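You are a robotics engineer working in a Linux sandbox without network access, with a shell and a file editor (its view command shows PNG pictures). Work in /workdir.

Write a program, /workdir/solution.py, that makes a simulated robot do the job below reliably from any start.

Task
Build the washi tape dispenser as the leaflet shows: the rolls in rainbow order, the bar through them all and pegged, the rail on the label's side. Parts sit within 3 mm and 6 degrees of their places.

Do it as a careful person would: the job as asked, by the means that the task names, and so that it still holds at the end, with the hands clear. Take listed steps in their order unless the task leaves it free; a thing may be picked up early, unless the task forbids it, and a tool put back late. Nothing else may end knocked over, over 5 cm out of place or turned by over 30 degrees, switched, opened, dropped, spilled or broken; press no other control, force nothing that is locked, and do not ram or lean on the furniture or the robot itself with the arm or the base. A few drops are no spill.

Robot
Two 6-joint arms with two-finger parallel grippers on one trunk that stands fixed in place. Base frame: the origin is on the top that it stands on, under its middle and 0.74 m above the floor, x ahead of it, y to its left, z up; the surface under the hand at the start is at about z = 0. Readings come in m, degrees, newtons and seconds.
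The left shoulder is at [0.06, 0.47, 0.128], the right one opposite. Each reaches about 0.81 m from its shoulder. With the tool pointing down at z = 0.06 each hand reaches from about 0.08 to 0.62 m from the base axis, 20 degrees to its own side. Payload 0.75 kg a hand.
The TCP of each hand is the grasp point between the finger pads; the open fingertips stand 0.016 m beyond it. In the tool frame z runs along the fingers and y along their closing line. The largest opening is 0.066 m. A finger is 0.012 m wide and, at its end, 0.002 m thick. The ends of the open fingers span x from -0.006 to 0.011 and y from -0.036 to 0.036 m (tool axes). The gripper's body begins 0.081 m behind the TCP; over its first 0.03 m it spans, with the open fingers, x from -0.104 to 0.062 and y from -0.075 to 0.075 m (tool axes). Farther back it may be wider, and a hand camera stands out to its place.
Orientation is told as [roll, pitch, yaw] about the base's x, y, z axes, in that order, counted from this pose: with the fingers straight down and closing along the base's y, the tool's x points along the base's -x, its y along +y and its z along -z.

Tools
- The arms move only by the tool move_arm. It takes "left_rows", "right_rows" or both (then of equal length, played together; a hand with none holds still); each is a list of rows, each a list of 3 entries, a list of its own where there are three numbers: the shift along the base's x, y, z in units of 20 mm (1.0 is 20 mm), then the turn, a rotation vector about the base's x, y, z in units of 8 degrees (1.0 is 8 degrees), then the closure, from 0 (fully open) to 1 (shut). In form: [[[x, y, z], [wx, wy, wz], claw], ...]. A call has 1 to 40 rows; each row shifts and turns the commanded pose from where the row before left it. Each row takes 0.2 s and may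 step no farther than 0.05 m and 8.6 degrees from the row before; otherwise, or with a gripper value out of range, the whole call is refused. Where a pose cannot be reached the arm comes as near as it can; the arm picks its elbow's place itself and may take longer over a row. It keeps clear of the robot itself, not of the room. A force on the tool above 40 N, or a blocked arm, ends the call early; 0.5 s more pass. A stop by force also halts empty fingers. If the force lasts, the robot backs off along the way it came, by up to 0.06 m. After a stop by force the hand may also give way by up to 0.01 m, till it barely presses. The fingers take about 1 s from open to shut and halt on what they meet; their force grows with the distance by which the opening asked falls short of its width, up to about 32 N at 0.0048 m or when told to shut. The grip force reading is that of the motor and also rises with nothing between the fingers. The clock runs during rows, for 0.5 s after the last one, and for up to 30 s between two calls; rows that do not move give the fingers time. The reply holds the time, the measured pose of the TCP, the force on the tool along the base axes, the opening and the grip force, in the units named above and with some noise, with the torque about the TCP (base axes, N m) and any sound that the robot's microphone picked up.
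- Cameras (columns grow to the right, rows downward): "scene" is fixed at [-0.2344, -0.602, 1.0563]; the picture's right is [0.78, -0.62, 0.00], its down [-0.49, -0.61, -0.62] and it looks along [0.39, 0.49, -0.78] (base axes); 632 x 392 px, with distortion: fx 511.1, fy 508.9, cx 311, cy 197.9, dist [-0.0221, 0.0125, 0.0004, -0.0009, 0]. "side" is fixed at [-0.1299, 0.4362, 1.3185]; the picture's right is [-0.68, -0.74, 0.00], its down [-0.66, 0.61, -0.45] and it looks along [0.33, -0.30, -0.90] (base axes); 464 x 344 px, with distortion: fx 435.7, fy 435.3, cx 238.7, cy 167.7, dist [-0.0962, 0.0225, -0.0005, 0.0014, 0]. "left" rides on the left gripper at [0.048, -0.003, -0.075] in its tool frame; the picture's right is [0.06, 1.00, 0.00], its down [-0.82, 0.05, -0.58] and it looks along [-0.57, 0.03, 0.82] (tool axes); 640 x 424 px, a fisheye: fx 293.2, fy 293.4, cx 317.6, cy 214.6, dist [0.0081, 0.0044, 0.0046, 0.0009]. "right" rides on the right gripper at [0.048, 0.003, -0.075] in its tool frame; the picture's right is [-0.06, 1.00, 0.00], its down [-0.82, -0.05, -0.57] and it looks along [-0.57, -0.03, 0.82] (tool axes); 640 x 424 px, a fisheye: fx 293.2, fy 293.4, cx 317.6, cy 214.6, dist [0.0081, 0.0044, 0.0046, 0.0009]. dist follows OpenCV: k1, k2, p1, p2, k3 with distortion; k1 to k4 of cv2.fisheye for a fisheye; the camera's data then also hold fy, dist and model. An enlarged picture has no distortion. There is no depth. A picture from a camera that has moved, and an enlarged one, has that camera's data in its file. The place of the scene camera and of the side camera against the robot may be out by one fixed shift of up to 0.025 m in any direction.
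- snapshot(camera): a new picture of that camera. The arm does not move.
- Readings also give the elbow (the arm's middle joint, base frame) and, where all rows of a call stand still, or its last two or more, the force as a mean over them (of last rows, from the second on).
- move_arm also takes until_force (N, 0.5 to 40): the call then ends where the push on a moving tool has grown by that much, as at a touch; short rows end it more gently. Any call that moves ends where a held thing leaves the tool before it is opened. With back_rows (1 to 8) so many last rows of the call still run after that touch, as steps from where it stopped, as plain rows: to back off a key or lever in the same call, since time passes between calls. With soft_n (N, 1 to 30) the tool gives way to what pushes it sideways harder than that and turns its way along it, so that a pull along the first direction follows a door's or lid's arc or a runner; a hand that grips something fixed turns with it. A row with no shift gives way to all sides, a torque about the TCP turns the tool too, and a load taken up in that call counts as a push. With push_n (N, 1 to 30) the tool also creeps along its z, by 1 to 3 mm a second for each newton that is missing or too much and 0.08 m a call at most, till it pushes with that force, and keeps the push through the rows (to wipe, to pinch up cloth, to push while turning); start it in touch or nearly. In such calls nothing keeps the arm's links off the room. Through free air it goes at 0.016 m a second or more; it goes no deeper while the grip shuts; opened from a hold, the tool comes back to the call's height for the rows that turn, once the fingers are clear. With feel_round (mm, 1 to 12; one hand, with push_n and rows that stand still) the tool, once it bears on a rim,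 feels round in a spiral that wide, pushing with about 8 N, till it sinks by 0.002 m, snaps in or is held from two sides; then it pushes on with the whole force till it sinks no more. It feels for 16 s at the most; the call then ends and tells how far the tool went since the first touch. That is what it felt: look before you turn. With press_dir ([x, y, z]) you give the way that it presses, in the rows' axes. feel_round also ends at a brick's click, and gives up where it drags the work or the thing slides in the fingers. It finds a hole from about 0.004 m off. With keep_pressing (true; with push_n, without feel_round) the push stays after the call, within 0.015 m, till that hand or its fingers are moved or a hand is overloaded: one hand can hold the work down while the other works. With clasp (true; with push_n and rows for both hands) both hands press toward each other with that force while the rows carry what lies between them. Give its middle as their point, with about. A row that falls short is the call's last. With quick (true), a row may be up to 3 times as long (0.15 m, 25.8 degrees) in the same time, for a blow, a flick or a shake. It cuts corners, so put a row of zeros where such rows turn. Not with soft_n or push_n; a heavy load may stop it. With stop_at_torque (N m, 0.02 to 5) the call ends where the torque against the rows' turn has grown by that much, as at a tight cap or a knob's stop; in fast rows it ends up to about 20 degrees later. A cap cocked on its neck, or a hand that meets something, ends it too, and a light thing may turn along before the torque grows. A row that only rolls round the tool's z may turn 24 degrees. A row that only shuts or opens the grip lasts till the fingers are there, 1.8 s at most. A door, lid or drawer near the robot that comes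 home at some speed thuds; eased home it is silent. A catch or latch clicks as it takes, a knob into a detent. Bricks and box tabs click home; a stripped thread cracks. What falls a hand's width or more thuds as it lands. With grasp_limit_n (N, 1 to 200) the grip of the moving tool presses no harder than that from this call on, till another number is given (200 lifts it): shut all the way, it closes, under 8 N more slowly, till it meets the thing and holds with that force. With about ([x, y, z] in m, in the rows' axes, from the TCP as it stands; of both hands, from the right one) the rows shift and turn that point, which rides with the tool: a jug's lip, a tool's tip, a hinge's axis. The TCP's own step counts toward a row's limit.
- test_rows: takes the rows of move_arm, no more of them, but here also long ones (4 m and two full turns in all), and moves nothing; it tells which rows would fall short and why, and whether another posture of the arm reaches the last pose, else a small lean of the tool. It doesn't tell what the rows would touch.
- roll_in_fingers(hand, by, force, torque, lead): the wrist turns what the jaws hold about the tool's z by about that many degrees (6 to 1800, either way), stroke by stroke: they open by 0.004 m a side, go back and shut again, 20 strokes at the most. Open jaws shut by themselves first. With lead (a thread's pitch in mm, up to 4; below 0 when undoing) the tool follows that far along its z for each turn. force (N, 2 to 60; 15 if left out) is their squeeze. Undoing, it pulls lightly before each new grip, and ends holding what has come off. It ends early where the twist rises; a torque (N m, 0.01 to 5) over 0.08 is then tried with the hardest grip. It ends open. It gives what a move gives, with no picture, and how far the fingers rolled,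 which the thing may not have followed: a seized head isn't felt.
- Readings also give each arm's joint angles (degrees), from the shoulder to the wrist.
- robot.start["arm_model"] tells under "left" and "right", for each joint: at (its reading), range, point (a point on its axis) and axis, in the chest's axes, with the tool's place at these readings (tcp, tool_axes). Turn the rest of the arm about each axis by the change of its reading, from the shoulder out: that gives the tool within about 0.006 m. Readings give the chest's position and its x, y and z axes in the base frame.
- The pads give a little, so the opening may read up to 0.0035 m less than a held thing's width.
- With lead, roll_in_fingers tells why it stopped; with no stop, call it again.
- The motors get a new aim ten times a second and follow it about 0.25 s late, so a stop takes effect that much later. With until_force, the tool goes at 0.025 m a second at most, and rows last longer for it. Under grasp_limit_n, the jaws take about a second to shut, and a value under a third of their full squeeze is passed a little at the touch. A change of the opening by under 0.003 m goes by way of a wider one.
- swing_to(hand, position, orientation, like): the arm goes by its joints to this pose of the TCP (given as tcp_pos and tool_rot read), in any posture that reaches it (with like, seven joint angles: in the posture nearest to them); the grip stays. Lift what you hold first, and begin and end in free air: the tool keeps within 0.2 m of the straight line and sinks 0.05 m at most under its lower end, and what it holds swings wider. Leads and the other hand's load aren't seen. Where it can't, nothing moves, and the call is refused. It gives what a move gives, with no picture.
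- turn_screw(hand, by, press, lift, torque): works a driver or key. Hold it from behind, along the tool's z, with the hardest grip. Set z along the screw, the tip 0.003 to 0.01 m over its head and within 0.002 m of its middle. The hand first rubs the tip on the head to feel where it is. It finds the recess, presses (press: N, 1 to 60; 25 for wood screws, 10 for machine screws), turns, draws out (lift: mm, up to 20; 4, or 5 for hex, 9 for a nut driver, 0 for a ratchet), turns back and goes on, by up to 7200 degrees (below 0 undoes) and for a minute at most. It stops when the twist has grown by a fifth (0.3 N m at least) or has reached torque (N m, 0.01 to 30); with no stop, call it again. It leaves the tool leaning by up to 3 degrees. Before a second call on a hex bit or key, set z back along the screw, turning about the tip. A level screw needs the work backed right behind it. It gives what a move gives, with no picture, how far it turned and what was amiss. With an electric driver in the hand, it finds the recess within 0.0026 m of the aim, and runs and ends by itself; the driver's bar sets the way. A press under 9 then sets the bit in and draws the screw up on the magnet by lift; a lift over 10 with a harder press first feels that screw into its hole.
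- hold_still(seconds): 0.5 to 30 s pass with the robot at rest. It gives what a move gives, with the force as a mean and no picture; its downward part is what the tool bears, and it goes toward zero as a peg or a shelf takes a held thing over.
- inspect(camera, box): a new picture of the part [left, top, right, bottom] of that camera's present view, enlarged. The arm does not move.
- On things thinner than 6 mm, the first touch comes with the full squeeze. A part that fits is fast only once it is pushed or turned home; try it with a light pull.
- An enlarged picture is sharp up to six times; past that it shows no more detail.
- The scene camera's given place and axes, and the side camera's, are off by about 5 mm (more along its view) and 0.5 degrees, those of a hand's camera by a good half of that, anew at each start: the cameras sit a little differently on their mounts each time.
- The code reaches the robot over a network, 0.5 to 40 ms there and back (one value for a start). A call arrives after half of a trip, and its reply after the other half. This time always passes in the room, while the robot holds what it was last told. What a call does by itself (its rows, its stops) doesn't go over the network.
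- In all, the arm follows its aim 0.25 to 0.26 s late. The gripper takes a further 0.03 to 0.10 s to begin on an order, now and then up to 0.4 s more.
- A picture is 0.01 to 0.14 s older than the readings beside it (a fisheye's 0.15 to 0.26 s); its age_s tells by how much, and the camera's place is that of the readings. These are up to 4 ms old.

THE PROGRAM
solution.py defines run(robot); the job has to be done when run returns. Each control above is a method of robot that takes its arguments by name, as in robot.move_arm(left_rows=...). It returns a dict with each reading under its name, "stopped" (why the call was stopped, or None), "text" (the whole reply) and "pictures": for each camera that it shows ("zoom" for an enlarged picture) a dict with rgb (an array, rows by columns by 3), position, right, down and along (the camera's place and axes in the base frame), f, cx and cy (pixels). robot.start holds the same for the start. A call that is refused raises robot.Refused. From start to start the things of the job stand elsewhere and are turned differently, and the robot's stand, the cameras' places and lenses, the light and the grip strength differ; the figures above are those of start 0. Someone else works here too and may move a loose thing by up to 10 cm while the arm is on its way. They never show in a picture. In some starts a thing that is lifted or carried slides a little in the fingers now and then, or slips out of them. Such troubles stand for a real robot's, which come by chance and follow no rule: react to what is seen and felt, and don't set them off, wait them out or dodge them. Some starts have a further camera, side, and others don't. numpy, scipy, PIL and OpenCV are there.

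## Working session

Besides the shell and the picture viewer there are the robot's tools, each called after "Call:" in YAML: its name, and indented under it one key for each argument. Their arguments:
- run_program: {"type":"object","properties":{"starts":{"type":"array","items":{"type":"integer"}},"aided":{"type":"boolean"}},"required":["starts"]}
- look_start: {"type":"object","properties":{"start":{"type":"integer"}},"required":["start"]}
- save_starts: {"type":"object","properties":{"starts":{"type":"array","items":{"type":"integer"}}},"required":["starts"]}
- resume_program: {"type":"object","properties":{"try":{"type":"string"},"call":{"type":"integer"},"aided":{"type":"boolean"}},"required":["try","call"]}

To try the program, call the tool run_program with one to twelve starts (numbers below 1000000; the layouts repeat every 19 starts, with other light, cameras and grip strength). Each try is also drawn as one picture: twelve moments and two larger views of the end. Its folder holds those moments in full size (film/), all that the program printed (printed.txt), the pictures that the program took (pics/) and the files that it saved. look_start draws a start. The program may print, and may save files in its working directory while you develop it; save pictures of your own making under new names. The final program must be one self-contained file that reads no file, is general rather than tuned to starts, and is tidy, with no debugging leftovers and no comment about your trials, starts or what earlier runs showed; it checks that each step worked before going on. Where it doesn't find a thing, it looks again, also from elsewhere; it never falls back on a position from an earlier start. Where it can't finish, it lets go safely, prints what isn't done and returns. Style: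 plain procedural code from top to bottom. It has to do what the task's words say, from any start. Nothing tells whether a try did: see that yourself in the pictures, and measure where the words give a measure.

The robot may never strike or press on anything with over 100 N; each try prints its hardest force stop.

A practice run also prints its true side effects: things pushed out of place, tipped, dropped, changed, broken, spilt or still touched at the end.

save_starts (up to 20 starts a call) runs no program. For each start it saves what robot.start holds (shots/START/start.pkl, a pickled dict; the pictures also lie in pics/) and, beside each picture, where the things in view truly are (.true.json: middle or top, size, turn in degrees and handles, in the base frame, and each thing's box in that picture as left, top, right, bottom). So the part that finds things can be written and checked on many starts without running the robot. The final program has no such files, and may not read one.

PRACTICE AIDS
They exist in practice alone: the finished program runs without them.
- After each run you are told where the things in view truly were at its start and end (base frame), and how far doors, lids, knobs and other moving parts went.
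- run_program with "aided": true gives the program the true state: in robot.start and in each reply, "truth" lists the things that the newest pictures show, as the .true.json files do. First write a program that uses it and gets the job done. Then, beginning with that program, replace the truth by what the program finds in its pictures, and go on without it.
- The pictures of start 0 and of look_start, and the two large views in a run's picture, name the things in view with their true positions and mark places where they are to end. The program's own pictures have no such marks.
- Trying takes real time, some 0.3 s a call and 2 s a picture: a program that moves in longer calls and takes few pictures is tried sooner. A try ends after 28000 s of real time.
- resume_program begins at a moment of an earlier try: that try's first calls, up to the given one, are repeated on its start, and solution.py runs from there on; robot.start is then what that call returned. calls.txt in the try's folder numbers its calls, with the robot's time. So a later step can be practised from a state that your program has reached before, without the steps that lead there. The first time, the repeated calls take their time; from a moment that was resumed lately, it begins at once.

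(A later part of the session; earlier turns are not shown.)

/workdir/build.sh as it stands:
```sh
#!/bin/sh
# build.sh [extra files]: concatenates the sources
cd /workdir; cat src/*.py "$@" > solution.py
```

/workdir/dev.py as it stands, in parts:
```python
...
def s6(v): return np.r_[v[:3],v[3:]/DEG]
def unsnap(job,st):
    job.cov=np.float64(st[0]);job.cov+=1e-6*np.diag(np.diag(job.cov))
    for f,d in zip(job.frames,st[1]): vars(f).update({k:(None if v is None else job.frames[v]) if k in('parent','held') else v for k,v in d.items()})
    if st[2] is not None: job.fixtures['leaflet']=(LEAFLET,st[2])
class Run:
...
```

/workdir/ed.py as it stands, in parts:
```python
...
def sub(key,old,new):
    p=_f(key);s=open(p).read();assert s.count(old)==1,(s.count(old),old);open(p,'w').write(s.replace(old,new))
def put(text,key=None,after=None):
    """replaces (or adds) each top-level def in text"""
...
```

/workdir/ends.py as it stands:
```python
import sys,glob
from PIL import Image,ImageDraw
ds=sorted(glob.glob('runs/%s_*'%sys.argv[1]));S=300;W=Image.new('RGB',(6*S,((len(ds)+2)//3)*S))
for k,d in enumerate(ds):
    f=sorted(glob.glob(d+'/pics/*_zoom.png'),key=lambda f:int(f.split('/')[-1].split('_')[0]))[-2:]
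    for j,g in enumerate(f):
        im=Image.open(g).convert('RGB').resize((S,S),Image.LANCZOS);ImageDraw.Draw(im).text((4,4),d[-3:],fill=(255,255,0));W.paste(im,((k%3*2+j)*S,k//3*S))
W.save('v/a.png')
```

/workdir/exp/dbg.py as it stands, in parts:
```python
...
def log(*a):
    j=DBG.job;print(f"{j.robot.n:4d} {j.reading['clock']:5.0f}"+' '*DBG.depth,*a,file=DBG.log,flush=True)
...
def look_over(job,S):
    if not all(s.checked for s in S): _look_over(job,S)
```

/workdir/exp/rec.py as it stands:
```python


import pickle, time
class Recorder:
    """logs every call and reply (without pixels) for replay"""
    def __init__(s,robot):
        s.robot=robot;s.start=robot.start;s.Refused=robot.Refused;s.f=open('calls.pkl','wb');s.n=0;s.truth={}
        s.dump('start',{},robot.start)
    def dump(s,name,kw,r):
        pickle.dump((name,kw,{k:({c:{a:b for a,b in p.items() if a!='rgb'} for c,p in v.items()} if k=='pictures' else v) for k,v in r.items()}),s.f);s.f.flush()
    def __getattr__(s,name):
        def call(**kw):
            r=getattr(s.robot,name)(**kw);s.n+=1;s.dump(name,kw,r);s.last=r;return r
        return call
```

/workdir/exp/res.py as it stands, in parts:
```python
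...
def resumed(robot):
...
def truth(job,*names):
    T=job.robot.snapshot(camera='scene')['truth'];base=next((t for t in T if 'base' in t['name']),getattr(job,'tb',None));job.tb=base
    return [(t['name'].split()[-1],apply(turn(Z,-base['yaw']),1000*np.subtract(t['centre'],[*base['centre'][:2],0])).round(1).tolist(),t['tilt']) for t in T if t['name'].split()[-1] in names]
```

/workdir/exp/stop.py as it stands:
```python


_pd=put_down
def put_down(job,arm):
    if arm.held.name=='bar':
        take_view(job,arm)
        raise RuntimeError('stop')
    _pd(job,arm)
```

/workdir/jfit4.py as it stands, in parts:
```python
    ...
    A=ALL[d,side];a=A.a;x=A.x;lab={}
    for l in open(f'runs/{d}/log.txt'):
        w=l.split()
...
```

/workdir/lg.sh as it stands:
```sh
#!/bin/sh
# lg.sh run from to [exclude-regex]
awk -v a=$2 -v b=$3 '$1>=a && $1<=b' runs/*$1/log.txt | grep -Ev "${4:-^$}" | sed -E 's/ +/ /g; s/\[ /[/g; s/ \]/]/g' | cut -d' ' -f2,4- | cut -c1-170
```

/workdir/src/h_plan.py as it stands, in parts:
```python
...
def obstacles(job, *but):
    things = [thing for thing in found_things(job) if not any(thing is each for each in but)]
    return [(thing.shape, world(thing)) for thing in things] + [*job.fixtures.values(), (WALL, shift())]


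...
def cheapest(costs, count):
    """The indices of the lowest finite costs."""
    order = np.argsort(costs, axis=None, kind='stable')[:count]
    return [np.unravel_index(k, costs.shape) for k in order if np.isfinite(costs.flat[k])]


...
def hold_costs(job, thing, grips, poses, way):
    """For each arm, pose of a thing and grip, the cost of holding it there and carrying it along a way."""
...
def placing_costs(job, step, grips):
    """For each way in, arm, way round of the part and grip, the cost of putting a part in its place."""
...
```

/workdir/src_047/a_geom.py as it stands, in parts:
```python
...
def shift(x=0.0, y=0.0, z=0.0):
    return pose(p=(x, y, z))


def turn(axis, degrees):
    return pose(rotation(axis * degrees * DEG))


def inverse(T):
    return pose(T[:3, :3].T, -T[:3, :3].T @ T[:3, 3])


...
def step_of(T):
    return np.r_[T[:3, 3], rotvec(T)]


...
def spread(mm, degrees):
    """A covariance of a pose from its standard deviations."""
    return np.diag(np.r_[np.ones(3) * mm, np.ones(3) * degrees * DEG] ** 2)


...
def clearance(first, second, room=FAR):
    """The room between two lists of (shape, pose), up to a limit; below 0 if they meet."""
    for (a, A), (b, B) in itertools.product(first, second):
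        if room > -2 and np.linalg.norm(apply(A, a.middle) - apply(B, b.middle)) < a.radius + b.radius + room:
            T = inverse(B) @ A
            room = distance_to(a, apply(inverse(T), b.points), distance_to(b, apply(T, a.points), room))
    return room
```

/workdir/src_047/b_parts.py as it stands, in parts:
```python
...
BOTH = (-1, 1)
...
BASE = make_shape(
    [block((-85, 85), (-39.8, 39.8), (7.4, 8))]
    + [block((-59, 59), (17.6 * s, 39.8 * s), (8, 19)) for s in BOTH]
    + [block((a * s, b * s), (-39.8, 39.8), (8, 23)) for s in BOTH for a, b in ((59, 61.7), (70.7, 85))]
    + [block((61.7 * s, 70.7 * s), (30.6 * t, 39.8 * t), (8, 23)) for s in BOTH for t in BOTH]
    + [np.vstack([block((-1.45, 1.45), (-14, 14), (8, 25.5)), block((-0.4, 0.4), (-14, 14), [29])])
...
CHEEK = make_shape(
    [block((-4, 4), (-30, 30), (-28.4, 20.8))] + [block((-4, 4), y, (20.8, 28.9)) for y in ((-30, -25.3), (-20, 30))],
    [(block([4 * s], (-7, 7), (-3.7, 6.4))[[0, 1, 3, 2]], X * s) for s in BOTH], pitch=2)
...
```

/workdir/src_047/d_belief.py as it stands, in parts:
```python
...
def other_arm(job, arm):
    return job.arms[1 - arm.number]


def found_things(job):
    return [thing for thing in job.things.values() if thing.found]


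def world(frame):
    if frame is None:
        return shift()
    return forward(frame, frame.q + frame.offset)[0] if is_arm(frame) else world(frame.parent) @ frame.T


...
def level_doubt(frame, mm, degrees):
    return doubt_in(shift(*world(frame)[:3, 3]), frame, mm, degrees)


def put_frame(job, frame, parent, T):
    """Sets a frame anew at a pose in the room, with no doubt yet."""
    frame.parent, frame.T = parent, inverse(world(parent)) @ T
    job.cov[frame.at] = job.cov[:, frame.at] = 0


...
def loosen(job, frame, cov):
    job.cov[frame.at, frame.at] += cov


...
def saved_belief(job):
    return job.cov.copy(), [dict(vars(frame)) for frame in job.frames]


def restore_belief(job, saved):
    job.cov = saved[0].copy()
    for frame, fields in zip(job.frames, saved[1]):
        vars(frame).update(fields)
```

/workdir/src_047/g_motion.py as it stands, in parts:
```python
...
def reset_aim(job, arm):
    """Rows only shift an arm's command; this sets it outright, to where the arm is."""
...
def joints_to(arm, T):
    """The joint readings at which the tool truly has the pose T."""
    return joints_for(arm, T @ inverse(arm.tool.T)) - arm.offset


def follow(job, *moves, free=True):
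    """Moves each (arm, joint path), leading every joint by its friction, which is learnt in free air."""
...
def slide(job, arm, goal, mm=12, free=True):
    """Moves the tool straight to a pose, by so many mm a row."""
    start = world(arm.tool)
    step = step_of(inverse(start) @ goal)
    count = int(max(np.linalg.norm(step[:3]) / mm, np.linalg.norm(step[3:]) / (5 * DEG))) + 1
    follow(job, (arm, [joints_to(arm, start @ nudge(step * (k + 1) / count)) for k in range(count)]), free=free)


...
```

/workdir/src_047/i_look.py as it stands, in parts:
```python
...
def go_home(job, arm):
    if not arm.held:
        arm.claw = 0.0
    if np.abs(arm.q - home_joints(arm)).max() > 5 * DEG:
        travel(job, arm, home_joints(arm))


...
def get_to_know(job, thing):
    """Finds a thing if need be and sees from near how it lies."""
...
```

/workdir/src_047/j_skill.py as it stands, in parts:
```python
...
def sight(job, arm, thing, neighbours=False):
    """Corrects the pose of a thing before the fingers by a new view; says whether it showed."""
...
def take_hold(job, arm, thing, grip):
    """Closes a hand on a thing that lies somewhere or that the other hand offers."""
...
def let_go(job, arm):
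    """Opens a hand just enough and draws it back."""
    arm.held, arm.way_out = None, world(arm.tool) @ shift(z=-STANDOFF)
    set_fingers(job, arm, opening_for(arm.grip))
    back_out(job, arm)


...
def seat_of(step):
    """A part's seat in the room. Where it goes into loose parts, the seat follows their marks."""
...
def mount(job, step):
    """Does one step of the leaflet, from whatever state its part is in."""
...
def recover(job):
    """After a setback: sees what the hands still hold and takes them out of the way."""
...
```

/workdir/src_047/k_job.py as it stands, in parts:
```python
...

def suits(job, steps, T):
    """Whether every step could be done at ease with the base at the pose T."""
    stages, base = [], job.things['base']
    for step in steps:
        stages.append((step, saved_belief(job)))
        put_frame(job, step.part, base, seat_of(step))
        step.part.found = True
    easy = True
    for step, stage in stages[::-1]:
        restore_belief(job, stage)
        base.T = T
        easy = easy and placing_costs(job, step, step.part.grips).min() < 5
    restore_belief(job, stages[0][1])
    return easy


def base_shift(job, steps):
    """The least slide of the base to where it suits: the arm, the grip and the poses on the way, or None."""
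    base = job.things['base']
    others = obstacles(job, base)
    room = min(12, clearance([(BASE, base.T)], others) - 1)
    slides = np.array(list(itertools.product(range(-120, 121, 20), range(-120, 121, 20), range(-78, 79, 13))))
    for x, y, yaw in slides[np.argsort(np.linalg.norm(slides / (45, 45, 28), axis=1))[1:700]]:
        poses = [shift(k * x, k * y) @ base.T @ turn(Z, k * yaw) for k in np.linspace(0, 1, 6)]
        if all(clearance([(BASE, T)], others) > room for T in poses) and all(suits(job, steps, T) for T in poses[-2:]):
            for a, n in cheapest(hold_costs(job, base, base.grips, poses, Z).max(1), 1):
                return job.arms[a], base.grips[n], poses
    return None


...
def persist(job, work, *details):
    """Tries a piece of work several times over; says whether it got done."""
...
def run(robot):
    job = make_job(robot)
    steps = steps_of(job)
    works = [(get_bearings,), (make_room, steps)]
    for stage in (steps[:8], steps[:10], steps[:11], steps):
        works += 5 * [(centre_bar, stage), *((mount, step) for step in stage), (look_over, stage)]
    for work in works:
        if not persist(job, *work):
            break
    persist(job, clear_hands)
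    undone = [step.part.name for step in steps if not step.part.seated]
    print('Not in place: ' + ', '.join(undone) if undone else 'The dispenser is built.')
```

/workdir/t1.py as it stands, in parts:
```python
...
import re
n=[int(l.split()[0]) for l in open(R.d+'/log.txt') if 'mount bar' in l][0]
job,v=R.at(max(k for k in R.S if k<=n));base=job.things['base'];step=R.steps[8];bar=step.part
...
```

```bash
cd /workdir && python3 - <<'E'
from ed import *
put('''
def suits(job, steps, T):
    """Whether every step could be done at ease with the base at the pose T, and the last ones even if the base
    has been nudged by then."""
    stages, base = [], job.things['base']
    for step in steps:
        stages.append((step, saved_belief(job)))
        put_frame(job, step.part, base, seat_of(step))
        step.part.found = True

    def cost(step, stage, x=0, yaw=0):
        restore_belief(job, stage)
        base.T = T @ shift(x) @ turn(Z, yaw)
        return placing_costs(job, step, step.part.grips).min()

    easy = (all(cost(*stage) < 5 for stage in stages[::-1])
            and all(cost(*stage, 7 * s, 4 * t) < np.inf for stage in stages[-4:] for s in BOTH for t in BOTH))
    restore_belief(job, stages[0][1])
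    return easy
''')
E
cat > t2.py <<'E'
from dev import *
import dev
best={}
for d in sorted(glob.glob('runs/*/states.pkl')):
    d=d.split('/')[1];L=open(f'runs/{d}/log.txt').read()
    if int(d[:3])>=25 and 'mount first cheek' in L and 'find -> base' in L: best[int(d.split('start')[1])%19]=d
new=suits
src=open('src_047/k_job.py').read();exec(src[src.index('def suits'):src.index('def base_shift')].replace('def suits','def old'),vars(dev));old=dev.old
for k in sorted(best)[int(sys.argv[1])::2]:
    R=Run(best[k]);n=[int(l.split()[0]) for l in open(R.d+'/log.txt') if 'mount first cheek' in l or 'base_shift' in l][0]
    try: unsnap(R.job,R.S[max(j for j in R.S if j<=n)])
    except Exception as e: print(k,best[k],e);continue
    job=R.job;base=job.things['base'];out=[]
    for f in (old,new):
        dev.suits=f;t=time.time()
        if f(job,R.steps,base.T): o='ok'
        else:
            r=base_shift(job,R.steps);o=r and s6(step_of(inverse(r[2][0])@r[2][-1]))[[0,1,5]].round()
        out.append(f'{o} {time.time()-t:.0f}s')
    print(k,best[k],*out,sep=' | ',flush=True)
E
(./py t2.py 0 > o0.txt 2>&1 & ./py t2.py 1 > o1.txt 2>&1; wait); cat o0.txt o1.txt | sort -n
```

```text
0 | 044_start304 | [ 3. 28. 13.] 14s | [ 3. 28. 13.] 21s
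1 | 031_start77 | ok 5s | ok 11s
2 | 025_start78 | ok 5s | ok 10s
3 | 025_start79 | ok 6s | ok 12s
4 | 031_start80 | ok 5s | [ 6. 19.  0.] 25s
5 | 048_start347 | [ 0.  0. 13.] 26s | [-19.   7.  13.] 54s
6 | 031_start82 | ok 4s | ok 10s
7 | 031_start83 | ok 5s | ok 12s
8 | 025_start65 | [20.  0.  0.] 15s | [20.  0.  0.] 27s
9 | 044_start313 | ok 6s | ok 11s
10 | 031_start86 | ok 6s | ok 11s
11 | 031_start87 | ok 5s | ok 10s
12 | 031_start107 | [-5. 40. 26.] 97s | [ 0.  0. 39.] 142s
13 | 025_start70 | [ 20.   4. -13.] 31s | [ -4.  20. -26.] 85s
14 | 025_start71 | ok 6s | ok 10s
15 | 033_start205 | [ 10. -18.   0.] 15s | [ 0.  0. 13.] 41s
16 | 037_start263 | ok 6s | ok 12s
17 | 031_start112 | ok 8s | ok 12s
18 | 035_start208 | ok 6s | ok 12s
```

```bash
cd /workdir && python3 - <<'E'
from ed import *
put('''
def suits(job, steps, T, nudges):
    """Whether every step could be done at ease with the base at the pose T, and the last ones even if it has had
    one of these nudges by then."""
    stages, base = [], job.things['base']
    for step in steps:
        stages.append((step, saved_belief(job)))
        put_frame(job, step.part, base, seat_of(step))
        step.part.found = True

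    def cost(step, stage, at):
        restore_belief(job, stage)
        base.T = at
        return placing_costs(job, step, step.part.grips).min()

    easy = (all(cost(*stage, T) < 5 for stage in stages[::-1])
            and all(cost(*stage, T @ each) < np.inf for stage in stages[-4:] for each in nudges))
    restore_belief(job, stages[0][1])
    return easy


def base_shift(job, steps, nudges):
    """The least slide of the base to where it suits: the arm, the grip and the poses on the way, or None.
    Room for nudges is worth only a short slide."""
    base = job.things['base']
    others = obstacles(job, base)
    room = min(12, clearance([(BASE, base.T)], others) - 1)
    slides = itertools.product(range(-120, 121, 20), range(-120, 121, 20), range(-78, 79, 13))
    slides = np.array([(x, y, yaw) for x, y, yaw in slides if not nudges or np.hypot(x, y) <= 40 and abs(yaw) <= 26])
    for x, y, yaw in slides[np.argsort(np.linalg.norm(slides / (45, 45, 28), axis=1))[1:700]]:
        poses = [shift(k * x, k * y) @ base.T @ turn(Z, k * yaw) for k in np.linspace(0, 1, 6)]
        if (all(clearance([(BASE, T)], others) > room for T in poses)
                and suits(job, steps, poses[-1], nudges) and suits(job, steps, poses[-2], [])):
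            for a, n in cheapest(hold_costs(job, base, base.grips, poses, Z).max(1), 1):
                return job.arms[a], base.grips[n], poses
    return None


def slide_base(job, arm, grip, poses):
    base = job.things['base']
    go_home(job, other_arm(job, arm))
    take_hold(job, arm, base, grip)
    tools, arm.held = [T @ inverse(poses[0]) @ world(arm.tool) for T in poses[1:]], None
    put_frame(job, base, None, poses[-1])
    loosen(job, base, level_doubt(base, (7, 7, 0.1), (0.1, 0.1, 6)))
    follow(job, (arm, [joints_to(arm, T) for T in tools]), free=False)
    follow(job, (arm, [arm.q]), free=False)
    let_go(job, arm)
    base.found = sight(job, arm, base)


def make_room(job, steps):
    """Slides the base a little if it stands where the hands could not do every step, or only just."""
    base = job.things['base']
    for nudges in ([shift(7 * s) @ turn(Z, 4 * t) for s in BOTH for t in BOTH], [], [], []):
        get_to_know(job, base)
        if suits(job, steps, base.T, nudges):
            return
        plan = base_shift(job, steps, nudges)
        if plan:
            slide_base(job, *plan)
        elif not nudges:
            return
''', after='base_shift')
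E
grep -n "^def " src/k_job.py; cat > t2.py <<'E'
from dev import *
import dev
N=[shift(7 * s) @ turn(Z, 4 * t) for s in BOTH for t in BOTH]
for d in sys.argv[1:]:
    R=Run(d);n=[int(l.split()[0]) for l in open(R.d+'/log.txt') if 'mount first cheek' in l or 'base_shift' in l][0]
    unsnap(R.job,R.S[max(j for j in R.S if j<=n)])
    job=R.job;base=job.things['base'];t=time.time()
    r=base_shift(job,R.steps,N);o=r and s6(step_of(inverse(r[2][0])@r[2][-1]))[[0,1,5]].round()
    print(d,o,time.time()-t)
E
(./py t2.py 031_start107 & ./py t2.py 025_start70 048_start347; wait)
```

```text
5:def steps_of(job):
44:def suits(job, steps, T, nudges):
64:def base_shift(job, steps, nudges):
81:def slide_base(job, arm, grip, poses):
94:def make_room(job, steps):
108:def rides_high(job, step, views):
120:def look_over(job, steps):
139:def drag_bar(job, step, arm, grip, mm):
154:def centre_bar(job, steps):
164:def clear_hands(job):
171:def persist(job, work, *details):
185:def run(robot):
031_start107 [-5. 40. 26.] 91.2728168964386
025_start70 [ 20.   4. -26.] 55.90982627868652
048_start347 [-19.   7.  13.] 52.457605600357056
```

```bash
cd /workdir && python3 ed.py put_frame loosen follow_base get_to_know miss_thing tracks lose examine saved_belief restore_belief; cat exp/sab.py
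```

```text
def put_frame(job, frame, parent, T):
    """Sets a frame anew at a pose in the room, with no doubt yet."""
    frame.parent, frame.T = parent, inverse(world(parent)) @ T
    job.cov[frame.at] = job.cov[:, frame.at] = 0

def loosen(job, frame, cov):
    job.cov[frame.at, frame.at] += cov

def follow_base(job, views, base):
    """Follows the base and the parts on it through some views; it is lost if they mostly don't fit."""
    fits = tracks(job, views, base)
    if not any(map(is_good, fits)):
        loosen(job, base, level_doubt(base, (2, 2, 0), (0, 0, 1)))
    fits += [fit for thing in found_things(job) if thing.parent is base for fit in tracks(job, views, thing)]
    if sum(fit.length * (is_good(fit) - 0.35) for fit in fits) <= 0:
        lose(job, base)

def get_to_know(job, thing):
    """Finds a thing if need be and sees from near how it lies."""
    if not thing.found:
        search(job, thing)
    if not thing.known:
        (examine if thing.is_part else find_label)(job, thing)
    thing.known = True

def miss_thing(job, thing):
    """Enters a thing as missing; a part may then lie in any way, also on other things."""
    attach(job, thing, None)
    thing.found, thing.seated, thing.astray = False, False, thing.is_part

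def tracks(job, views, thing):
    """The fits of a thing in those of some views that can tell."""
    fits = []
    for view in views:
        recall(job, view)
        fits.append(track(job, view, thing))
    return [fit for fit in fits if fit]

def lose(job, thing):
    miss_thing(job, thing)
    raise Setback(f'the {thing.name} is not where it was')

def examine(job, part):
    """Looks at a part from near and from several sides, till it is sure how the part lies.
    If it doesn't lie as believed, it is sought anew in these views."""
    def is_plain(good):
        return len(good) > 1 and is_sure(part, good) and choose_twin(job, views, part)

    level_spin(job, part)
    T, views, good = world(part), [], []
    face = T[:3, :3] @ (0.8 * unit(part.face) if part.parent else part.face)
    for s in 2 * BOTH:
        new = go_and_see(job, apply(T, part.shape.points[::5]), [Z + s * face], 170, part.shape.radius + 50, views)
        good += filter(is_good, tracks(job, new, part))
        views += new
        if is_plain(good):
            return
        if len(views) > 1 and not good:
            break
    miss_thing(job, part)
    if not (find(job, views, part) and is_plain([*filter(is_good, tracks(job, views, part))])):
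        lose(job, part)

def saved_belief(job):
    return job.cov.copy(), [dict(vars(frame)) for frame in job.frames]

def restore_belief(job, saved):
    job.cov = saved[0].copy()
    for frame, fields in zip(job.frames, saved[1]):
        vars(frame).update(fields)



# sabotage: first peg of odd-x starts misses; the bar is shifted before the rail
SAB=Record(pop=0,creep=0)
_gives_way=gives_way
def gives_way(job,step,arms,gate,out,aside):
    if step.part.name=='first peg' and not SAB.pop:
        SAB.pop=1;log('SABOTAGE pop');a=np.array([-4.5,0,0])
        slide(job,arms[0],tool_for(step,19));slide(job,arms[0],tool_for(step,19,a));slide(job,arms[0],tool_for(step,4,a),4,free=False)
        step.sway=(2,2,0);wiggle(job,step,arms[0],4,a);step.sway=(0,0,0);slide(job,arms[0],tool_for(step,19,a),free=False)
        return False
    return _gives_way(job,step,arms,gate,out,aside)
_centre=centre_bar
def centre_bar(job,pegs):
    if job.things['rail'].seated and not SAB.creep:
        SAB.creep=1;log('SABOTAGE creep')
        for p in pegs: p.part.T=shift(2.7)@p.part.seat
    _centre(job,pegs)
```

```bash
cd /workdir && python3 - <<'E'
from ed import *
put('''
def suits(job, steps, T, nudges=(), most=5):
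    """Whether every step still to come could be done at less than some cost with the base at the pose T,
    and the last ones at all if it has had one of these nudges by then."""
    before, stages, base = saved_belief(job), [], job.things['base']
    for step in steps:
        if not step.part.seated:
            stages.append((step, saved_belief(job)))
            put_frame(job, step.part, base, seat_of(step))
            step.part.found = True

    def cost(step, stage, at):
        restore_belief(job, stage)
        base.T = at
        return placing_costs(job, step, step.part.grips).min()

    easy = (all(cost(*stage, T) < most for stage in stages[::-1])
            and all(cost(*stage, T @ each) < np.inf for stage in stages[-4:] for each in nudges))
    restore_belief(job, before)
    return easy


def grip_on_base(job, poses):
    """The arm, the handle and the grip to slide the base through these poses by, or None.
    The handle is the base itself or, once rolls cover that, a cheek."""
    base = job.things['base']
    for handle in [base] + [thing for thing in found_things(job) if thing.seated and thing.shape is CHEEK]:
        costs = []
        for T in poses[::-1]:
            base.T = T
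            costs.append(hold_costs(job, handle, handle.grips, [world(handle)], Z))
        for a, _, n in cheapest(np.max(costs, 0), 1):
            return job.arms[a], handle, handle.grips[n]
    return None


def base_shift(job, steps, nudges):
    """The least slide of the base to where it suits: the poses on the way and how to hold it, or None.
    Room for nudges is worth only a short slide."""
    base = job.things['base']
    others = obstacles(job, base, *(thing for thing in found_things(job) if thing.parent is base))
    room = min(12, clearance([(BASE, base.T)], others) - 1)
    slides = itertools.product(range(-120, 121, 20), range(-120, 121, 20), range(-78, 79, 13))
    slides = np.array([(x, y, yaw) for x, y, yaw in slides if not nudges or np.hypot(x, y) <= 40 and abs(yaw) <= 26])
    for x, y, yaw in slides[np.argsort(np.linalg.norm(slides / (45, 45, 28), axis=1))[1:700]]:
        poses = [shift(k * x, k * y) @ base.T @ turn(Z, k * yaw) for k in np.linspace(0, 1, 6)]
        hold = (all(clearance([(BASE, T)], others) > room for T in poses) and suits(job, steps, poses[-1], nudges)
                and suits(job, steps, poses[-2]) and grip_on_base(job, poses))
        if hold:
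            return poses, *hold
    return None


def slide_base(job, poses, arm, handle, grip):
    base = job.things['base']
    go_home(job, other_arm(job, arm))
    take_hold(job, arm, handle, grip)
    tools, arm.held = [T @ inverse(poses[0]) @ world(arm.tool) for T in poses[1:]], None
    put_frame(job, base, None, poses[-1])
    loosen(job, base, level_doubt(base, (7, 7, 0.1), (0.1, 0.1, 6)))
    if handle is not base:
        put_frame(job, handle, base, base.T @ handle.seat)
        loosen(job, handle, spread(1.5, 1.5))
        handle.seated = handle.known = False
    follow(job, (arm, [joints_to(arm, T) for T in tools]), free=False)
    follow(job, (arm, [arm.q]), free=False)
    let_go(job, arm)
    base.found = sight(job, arm, base)


def make_room(job, steps):
    """Slides the base a little if it stands where the hands could not do every step, or only just."""
    base = job.things['base']
    for nudges in ([shift(7 * s) @ turn(Z, 4 * t) for s in BOTH for t in BOTH], [], [], []):
        get_to_know(job, base)
        for step in steps:
            if step.part.parent is base:
                mount(job, step)
        if suits(job, steps, base.T, nudges):
            return
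        plan = base_shift(job, steps, nudges)
        if plan:
            slide_base(job, *plan)
        elif not nudges:
            return


def keep_room(job, steps):
    """Makes room anew if the base has got to where a step still to come can't be done."""
    if not suits(job, steps, job.things['base'].T, most=np.inf):
        make_room(job, steps)
''', after='suits')
sub('k',"""        works += 5 * [(centre_bar, stage)""","""        works += [(keep_room, steps)]
        works += 5 * [(centre_bar, stage)""")
E
grep -n "^def " src/k_job.py; python3 ed.py search find | head -80
```

```text
5:def steps_of(job):
44:def suits(job, steps, T, nudges=(), most=5):
65:def grip_on_base(job, poses):
79:def base_shift(job, steps, nudges):
96:def slide_base(job, poses, arm, handle, grip):
113:def make_room(job, steps):
130:def keep_room(job, steps):
136:def rides_high(job, step, views):
148:def look_over(job, steps):
167:def drag_bar(job, step, arm, grip, mm):
182:def centre_bar(job, steps):
192:def clear_hands(job):
199:def persist(job, work, *details):
213:def run(robot):
def search(job, thing):
    """Looks for a missing thing where it was last, then at its holder, then all over the table."""
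    for spot in [world(each)[:3, 3] for each in (thing, job.things.get(thing.home)) if each]:
        if spot.any() and not thing.found:
            views = []
            for side in (Y, -Y):
                views += go_and_see(job, circle(60, 25, 8, spot), [Z + 0.3 * side], 280, 220, views)
            review(job, views)
    if not thing.found and len(free_arms(job)) == 2:
        for arm in job.arms:
            go_home(job, arm)
        review(job, survey(job))
    if not thing.found:
        raise Setback(f'the {thing.name} is not to be seen')

def find(job, views, thing):
    """Looks for a thing in some views and enters it into the filter. True if it was found."""
    tries = []
    for view in views:
        recall(job, view)
        tries += [guess for guess in guesses(job, view, thing) if guess.score > 0.3]
    tries = sorted(tries, key=lambda guess: -guess.score * odds_of(job, thing, guess))
    tries = tries[:3 + (2 + thing.astray) * len(thing.rests)]
    if thing.astray:
        tries += [Record(T=T, view=view, rest=thing.rests[0], outline=min(2 * thing.shape.radius, 50))
                  for T in (world(thing), world(job.things['base']) @ thing.seat) for view in views]
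    before = best = saved_belief(job)
    most = thing.shape.radius / 2
    for guess in tries:
        evidence = odds_of(job, thing, guess) * assume(job, views, thing, guess)
        if evidence > most:
            most, best = evidence, saved_belief(job)
        restore_belief(job, before)
    restore_belief(job, best)
    thing.found, thing.known = best is not before, False
    if thing.found:
        choose_twin(job, views, thing)
    take_reading(job, job.reading)
    return thing.found
```

```bash
cd /workdir && python3 - <<'E'
from ed import *
sub('k',"""        for step in steps:
            if step.part.parent is base:
                mount(job, step)
""","")
sub('k',"""        loosen(job, handle, spread(1.5, 1.5))
        handle.seated = handle.known = False
""","""        loosen(job, handle, handle.play)
""")
put('''
def keep_room(job, steps):
    """Makes room anew if the base has got to where a step still to come can't be done."""
    if not suits(job, steps, job.things['base'].T, most=np.inf):
        for step in steps:
            step.checked = False
        make_room(job, steps)
    look_over(job, [step for step in steps if step.part.seated])
''')
E
grep -n "mount bar" runs/048_start347/log.txt | head -1; sed -n 398,406p runs/048_start347/calls.txt
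cat > exp/r3.py <<'E'


def run(robot):
    try:
        job,steps=resumed(robot);base=job.things['base']
        for a in job.arms: reset_aim(job,a);a.claw=0.;a.way_out=None
        for s in steps[:8]: s.checked=s.part.seated=True
        def tell(w): truth(job);print(w,job.tb['centre'],job.tb['yaw'],truth(job,'cheek','roll'))
        poses=[shift(0,14*k)@base.T@turn(Z,-8*k) for k in np.linspace(0,1,6)]
        tell('before');slide_base(job,poses,*grip_on_base(job,poses));recover(job);tell('spoilt')
        for work in [(keep_room,steps),*((mount,s) for s in steps[:9])]:
            if not persist(job,*work): break
        persist(job,clear_hands);tell('end');print([s.part.seated for s in steps])
    except Exception: print(traceback.format_exc()[-700:])
E
sed -i 's/inverse(r\[2\]\[0\])@r\[2\]\[-1\]/inverse(r[0][0])@r[0][-1]/' exp/dbg.py t2.py; ./py mkres.py 048_start347 402; ./build.sh exp/rec.py exp/dbg.py exp/res.py exp/stop.py exp/r3.py
```

```text
468: 402   525 mount bar
398 520.8 s hold_still
399 520.9 s inspect
400 523.9 s move_arm
401 524.9 s hold_still
402 525.0 s inspect
403 529.5 s move_arm
404 530.5 s hold_still
405 530.6 s inspect
406 533.9 s move_arm
```

Call:
resume_program:
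  try: "048_start347"
  call: 402
  aided: true

```text
start 347: the program ran to its end; ended at 668 s after 112 calls; force stops 0; side effects: none; picture: runs/049_start347/film.png
truly, at the start (base frame, m): dispenser base middle [0.226, 0.023, 0.015], turned -160.0 degrees; dotted tape roll middle [0.189, 0.238, 0.029], turned -179.0 degrees; dotted tape roll middle [0.185, 0.388, 0.029], turned -179.0 degrees; dotted tape roll middle [0.191, 0.138, 0.029], turned -179.0 degrees; dotted tape roll middle [0.188, 0.288, 0.029], turned -179.0 degrees; dotted tape roll middle [0.19, 0.188, 0.029], turned -179.0 degrees; dotted tape roll middle [0.186, 0.338, 0.029], turned -179.0 degrees; end cheek middle [0.391, 0.241, 0.035], turned -81.0 degrees; lock peg middle [0.344, -0.065, 0.006], turned -73.0 degrees; end cheek middle [0.4, 0.187, 0.035], turned -81.0 degrees; lock peg middle [0.288, 0.423, 0.006], turned 41.0 degrees; spindle bar middle [0.106, -0.198, 0.018], turned -116.0 degrees; notched rail middle [0.153, -0.221, 0.016], turned -116.0 degrees; parts holder middle [0.403, 0.167, 0.011], turned -81.0 degrees; leaflet middle [0.593, 0.095, 0.133], turned -96.0 degrees; roll holder middle [0.187, 0.263, 0.007], turned -89.0 degrees
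truly, at the end (base frame, m): dispenser base middle [0.224, 0.027, 0.015], turned -151.0 degrees; dotted tape roll middle [0.266, 0.049, 0.033], turned 119.0 degrees; dotted tape roll middle [0.25, 0.04, 0.033], turned 119.0 degrees; dotted tape roll middle [0.233, 0.03, 0.033], turned 119.0 degrees; dotted tape roll middle [0.216, 0.021, 0.033], turned 119.0 degrees; dotted tape roll middle [0.198, 0.013, 0.033], turned -60.0 degrees; dotted tape roll middle [0.182, 0.004, 0.033], turned -60.0 degrees; end cheek middle [0.166, -0.006, 0.037], turned -151.0 degrees; lock peg middle [0.344, -0.065, 0.006], turned -73.0 degrees; end cheek middle [0.281, 0.059, 0.037], turned -151.0 degrees; lock peg middle [0.288, 0.423, 0.006], turned 41.0 degrees; spindle bar middle [0.223, 0.027, 0.038], turned -151.0 degrees; notched rail middle [0.153, -0.221, 0.016], turned -116.0 degrees; roll holder middle [0.19, 0.264, 0.007], turned -88.0 degrees; bar rest middle [0.129, -0.209, 0.007], turned -116.0 degrees; parts holder middle [0.402, 0.171, 0.011], turned -81.0 degrees
before [0.225, 0.024, 0.015] -149.0 [('roll', [-47.5, 0.5, 33.0], 90), ('roll', [-29.2, 0.0, 33.0], 90), ('roll', [-8.9, 0.7, 33.0], 90), ('roll', [9.4, 0.2, 33.0], 90), ('roll', [29.5, -1.4, 33.0], 90), ('roll', [47.8, -1.9, 33.0], 90), ('cheek', [66.4, -0.2, 37.0], 0), ('cheek', [-66.4, 0.2, 37.0], 0)]
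spoilt [0.224, 0.027, 0.015] -151.0 [('roll', [-47.4, 1.1, 33.0], 90), ('roll', [-29.0, 1.2, 33.0], 90), ('roll', [-9.3, 1.7, 33.0], 90), ('roll', [9.9, 1.4, 33.0], 90), ('roll', [29.5, -0.4, 33.0], 90), ('roll', [47.9, -0.2, 33.0], 90), ('cheek', [65.9, 1.2, 37.0], 0), ('cheek', [-65.4, -0.4, 37.0], 0)]
end [0.224, 0.027, 0.015] -151.0 [('roll', [-47.4, 1.1, 33.0], 90), ('roll', [-29.0, 1.2, 33.0], 90), ('roll', [-9.3, 1.7, 33.0], 90), ('roll', [9.9, 1.4, 33.0], 90), ('roll', [29.5, -0.4, 33.0], 90), ('roll', [47.9, -0.2, 33.0], 90), ('cheek', [66.7, 0.7, 37.0], 0), ('cheek', [-65.4, -0.4, 37.0], 0)]
[True, True, True, True, True, True, True, True, True, False, False, False]
```

```bash
cd /workdir && sed -i 's/shift(0,14\*k)@base.T@turn(Z,-8\*k)/shift(0,14*k)@base.T@turn(Z,-16*k)/' exp/r3.py && ./build.sh exp/rec.py exp/dbg.py exp/res.py exp/stop.py exp/r3.py; ./lg.sh 049_start347 0 45 'see |settle' | head -24
```

```text
6 take_hold left first cheek pad[-0. 0. 3.] z[0. 0. -1.] y[0. 1. 0.] q[-62.4 38.8 73.6 0.8 67.4 89.]
10 slide -> [-0.5 0.4 0.8 -0. -0.2 0.1] 
13 slide -> [0.9 -0.7 0.6 -0.1 -0.2 0.1] 
15 take_hold -> width 59.2 
19 slide -> [1.6 0.2 2.5 -0.3 -0.3 -0.2] 
26 mount bar
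32 grip_values -> [5.1 inf inf 9.1 13.1 inf] 
32 first_grip -> 
33 take_hold left bar pad[-83. 0. 0.] z[0.3 0. -1.] y[0. 1. 0.] q[-79.4 59.4 42. -9.5 66.7 42.4]
37 slide -> [1.2 -1.4 3.4 -0.3 0. 0.2] 
40 slide -> [-0.3 1.1 -0.2 0.2 0.1 -0.1] 
43 take_hold -> width 11.2 
44 slide -> [0.8 1. -5.2 0.3 0. 0.2] 
```

Call:
resume_program:
  try: "048_start347"
  call: 402
  aided: true

```text
start 347: the program ran to its end; ended at 710 s after 134 calls; force stops 0; side effects: none; picture: runs/050_start347/film.png
truly, at the start (base frame, m): dispenser base middle [0.226, 0.023, 0.015], turned -160.0 degrees; dotted tape roll middle [0.189, 0.238, 0.029], turned -179.0 degrees; dotted tape roll middle [0.185, 0.388, 0.029], turned -179.0 degrees; dotted tape roll middle [0.191, 0.138, 0.029], turned -179.0 degrees; dotted tape roll middle [0.188, 0.288, 0.029], turned -179.0 degrees; dotted tape roll middle [0.19, 0.188, 0.029], turned -179.0 degrees; dotted tape roll middle [0.186, 0.338, 0.029], turned -179.0 degrees; end cheek middle [0.391, 0.241, 0.035], turned -81.0 degrees; lock peg middle [0.344, -0.065, 0.006], turned -73.0 degrees; end cheek middle [0.4, 0.187, 0.035], turned -81.0 degrees; lock peg middle [0.288, 0.423, 0.006], turned 41.0 degrees; spindle bar middle [0.106, -0.198, 0.018], turned -116.0 degrees; notched rail middle [0.153, -0.221, 0.016], turned -116.0 degrees; parts holder middle [0.403, 0.167, 0.011], turned -81.0 degrees; leaflet middle [0.593, 0.095, 0.133], turned -96.0 degrees; roll holder middle [0.187, 0.263, 0.007], turned -89.0 degrees
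truly, at the end (base frame, m): dispenser base middle [0.222, 0.035, 0.015], turned -150.0 degrees; dotted tape roll middle [0.265, 0.057, 0.033], turned 120.0 degrees; dotted tape roll middle [0.248, 0.048, 0.033], turned 120.0 degrees; dotted tape roll middle [0.231, 0.038, 0.033], turned 119.0 degrees; dotted tape roll middle [0.215, 0.029, 0.033], turned 119.0 degrees; dotted tape roll middle [0.197, 0.021, 0.033], turned -60.0 degrees; dotted tape roll middle [0.18, 0.01, 0.033], turned -60.0 degrees; end cheek middle [0.165, 0.002, 0.037], turned -150.0 degrees; lock peg middle [0.344, -0.065, 0.006], turned -73.0 degrees; end cheek middle [0.28, 0.067, 0.037], turned -150.0 degrees; lock peg middle [0.288, 0.423, 0.006], turned 41.0 degrees; spindle bar middle [0.221, 0.034, 0.038], turned -150.0 degrees; notched rail middle [0.153, -0.221, 0.016], turned -116.0 degrees; roll holder middle [0.19, 0.264, 0.007], turned -88.0 degrees; bar rest middle [0.129, -0.209, 0.007], turned -116.0 degrees; parts holder middle [0.402, 0.171, 0.011], turned -81.0 degrees
before [0.225, 0.024, 0.015] -149.0 [('roll', [-47.5, 0.5, 33.0], 90), ('roll', [-29.2, 0.0, 33.0], 90), ('roll', [-8.9, 0.7, 33.0], 90), ('roll', [9.4, 0.2, 33.0], 90), ('roll', [29.5, -1.4, 33.0], 90), ('roll', [47.8, -1.9, 33.0], 90), ('cheek', [66.4, -0.2, 37.0], 0), ('cheek', [-66.4, 0.2, 37.0], 0)]
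spoilt [0.225, 0.03, 0.015] -158.0 [('roll', [-48.1, 1.1, 33.0], 90), ('roll', [-29.7, 1.2, 33.0], 90), ('roll', [-9.1, 1.5, 33.0], 90), ('roll', [9.3, 1.6, 33.0], 90), ('roll', [28.8, -0.8, 33.0], 90), ('roll', [47.5, 0.2, 33.0], 90), ('cheek', [66.3, 1.3, 37.0], 0), ('cheek', [-66.5, 1.0, 37.0], 0)]
end [0.222, 0.035, 0.015] -150.0 [('roll', [-48.2, 2.4, 33.0], 90), ('roll', [-29.0, 1.7, 33.0], 90), ('roll', [-9.3, 1.9, 33.0], 90), ('roll', [9.1, 1.7, 33.0], 90), ('roll', [28.7, -0.4, 33.0], 90), ('roll', [48.9, 0.7, 33.0], 90), ('cheek', [65.9, 0.1, 37.0], 0), ('cheek', [-66.2, 1.3, 37.0], 0)]
[True, True, True, True, True, True, True, True, True, False, False, False]
```

```bash
cd /workdir && cat chk42.py | cut -c1-250 | tail -22; ./py ends.py 047
```

```text
import numpy as np
# base; six rolls (red..violet); cheek, peg, cheek, peg; bar; rail  -- x y z yaw as reported at the end of each try
D={292:"377 -155 15 -82;370 -107 33 8;373 -126 33 -171;375 -145 33 -172;377 -165 33 -172;380 -184 33 -172;384 -203 33 8;368 -89 37 -82;368 -76 41 0;385 -221 37 -82;386 -234 41 0;377 -155 38 -83;355 -158 63 98",
293:"144 -108 15 -178;193 -108 33 92;173 -106 33 -88;154 -107 33 92;135 -109 33 92;116 -108 33 -88;96 -109 33 -88;78 -111 37 -178;223 -105 41 0;210 -106 37 -178;66 -111 41 0;144 -108 38 2;144 -85 63 -178",
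294:"433 -289 15 -106;447 -244 33 164;442 -262 33 -16;435 -280 33 -16;430 -299 33 164;426 -317 33 164;419 -335 33 -16;415 -352 37 -106;410 -366 41 0;453 -226 37 -106;455 -215 41 0;433 -290 38 -106;413 -282 63 -106",
295:"127 -153 15 109;141 -198 33 19;137 -180 33 -161;131 -161 33 -161;122 -144 33 19;117 -125 33 -161;110 -107 33 21;105 -90 37 109;99 -77 41 0;149 -214 37 109;152 -226 41 0;126 -151 38 110;148 -144 63 -71",
296:"419 -256 15 -70;403 -210 33 -160;410 -228 33 -161;417 -247 33 -160;424 -265 33 20;430 -282 33 -160;437 -300 33 20;396 -194 37 -70;391 -184 41 0;443 -318 37 -70;449 -331 41 0;420 -257 38 -69;399 -264 63 111",
297:"228 -83 15 17;182 -96 33 -73;201 -93 33 -73;218 -85 33 -73;238 -82 33 107;255 -75 33 106;274 -70 33 -75;291 -64 37 17;154 -106 41 0;165 -102 37 17;304 -60 41 0;229 -83 38 -163;235 -104 63 17",
298:"193 -9 15 150;234 -34 33 60;218 -24 33 60;202 -13 33 -120;185 -5 33 60;169 6 33 -120;152 16 33 -120;250 -42 37 150;261 -50 41 0;136 23 37 150;124 29 41 0;193 -10 38 150;204 10 63 150",
299:"394 -169 15 86;391 -217 33 -4;392 -198 33 176;393 -178 33 -4;394 -159 33 -5;396 -140 33 -4;398 -120 33 175;399 -103 37 86;387 -248 41 0;389 -235 37 86;401 -90 41 0;394 -169 38 -95;417 -170 63 -94",
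300:"369 -230 15 -118;391 -187 33 152;383 -205 33 -28;373 -222 33 152;365 -240 33 152;356 -257 33 152;346 -273 33 -28;400 -172 37 -118;333 -302 41 0;339 -289 37 -118;406 -162 41 0;369 -231 38 -118;349 -220 63 63",
301:"176 10 15 50;146 -28 33 140;158 -12 33 140;171 2 33 140;182 16 33 140;195 31 33 140;207 46 33 140;133 -40 37 50;124 -49 41 0;218 61 37 50;228 71 41 0;176 10 38 -130;193 -3 63 -130",
302:"187 -87 15 -158;232 -70 33 112;213 -75 33 -68;196 -84 33 112;179 -91 33 112;160 -97 33 -68;143 -106 33 112;126 -111 37 -158;115 -116 41 0;248 -61 37 -158;261 -55 41 0;188 -86 38 22;178 -65 63 -158",
303:"322 -129 15 -90;321 -81 33 -180;321 -99 33 0;321 -119 33 -179;322 -138 33 0;323 -158 33 179;323 -177 33 -180;322 -195 37 -90;320 -51 41 0;321 -63 37 -90;321 -209 41 0;321 -130 38 -90;299 -128 63 90"}
for s,t in D.items():
    A=np.array([r.split() for r in t.split(';')],float);b=A[0];a=np.radians(b[3]);R=np.array([[np.cos(a),-np.sin(a)],[np.sin(a),np.cos(a)]])
    P=np.c_[(A[1:,:2]-b[:2])@R,A[1:,2]];sg=np.sign(P[:,0])
    W=[(19.15*(k-2.5),0,33) for k in range(6)]+[(66.2*sg[6],0,37),(79.1*sg[7],0,41),(66.2*sg[8],0,37),(79.1*sg[9],0,41),(0,0,38),(0,-22.6,63)]
    e=np.linalg.norm(P-W,axis=1);ang=np.abs((A[1:,3]-b[3]+45)%90-45);ang[[7,9]]=0
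    print(s,'max mm %.1f (part %d)  max deg %.0f'%(e.max(),e.argmax(),ang.max()))
```

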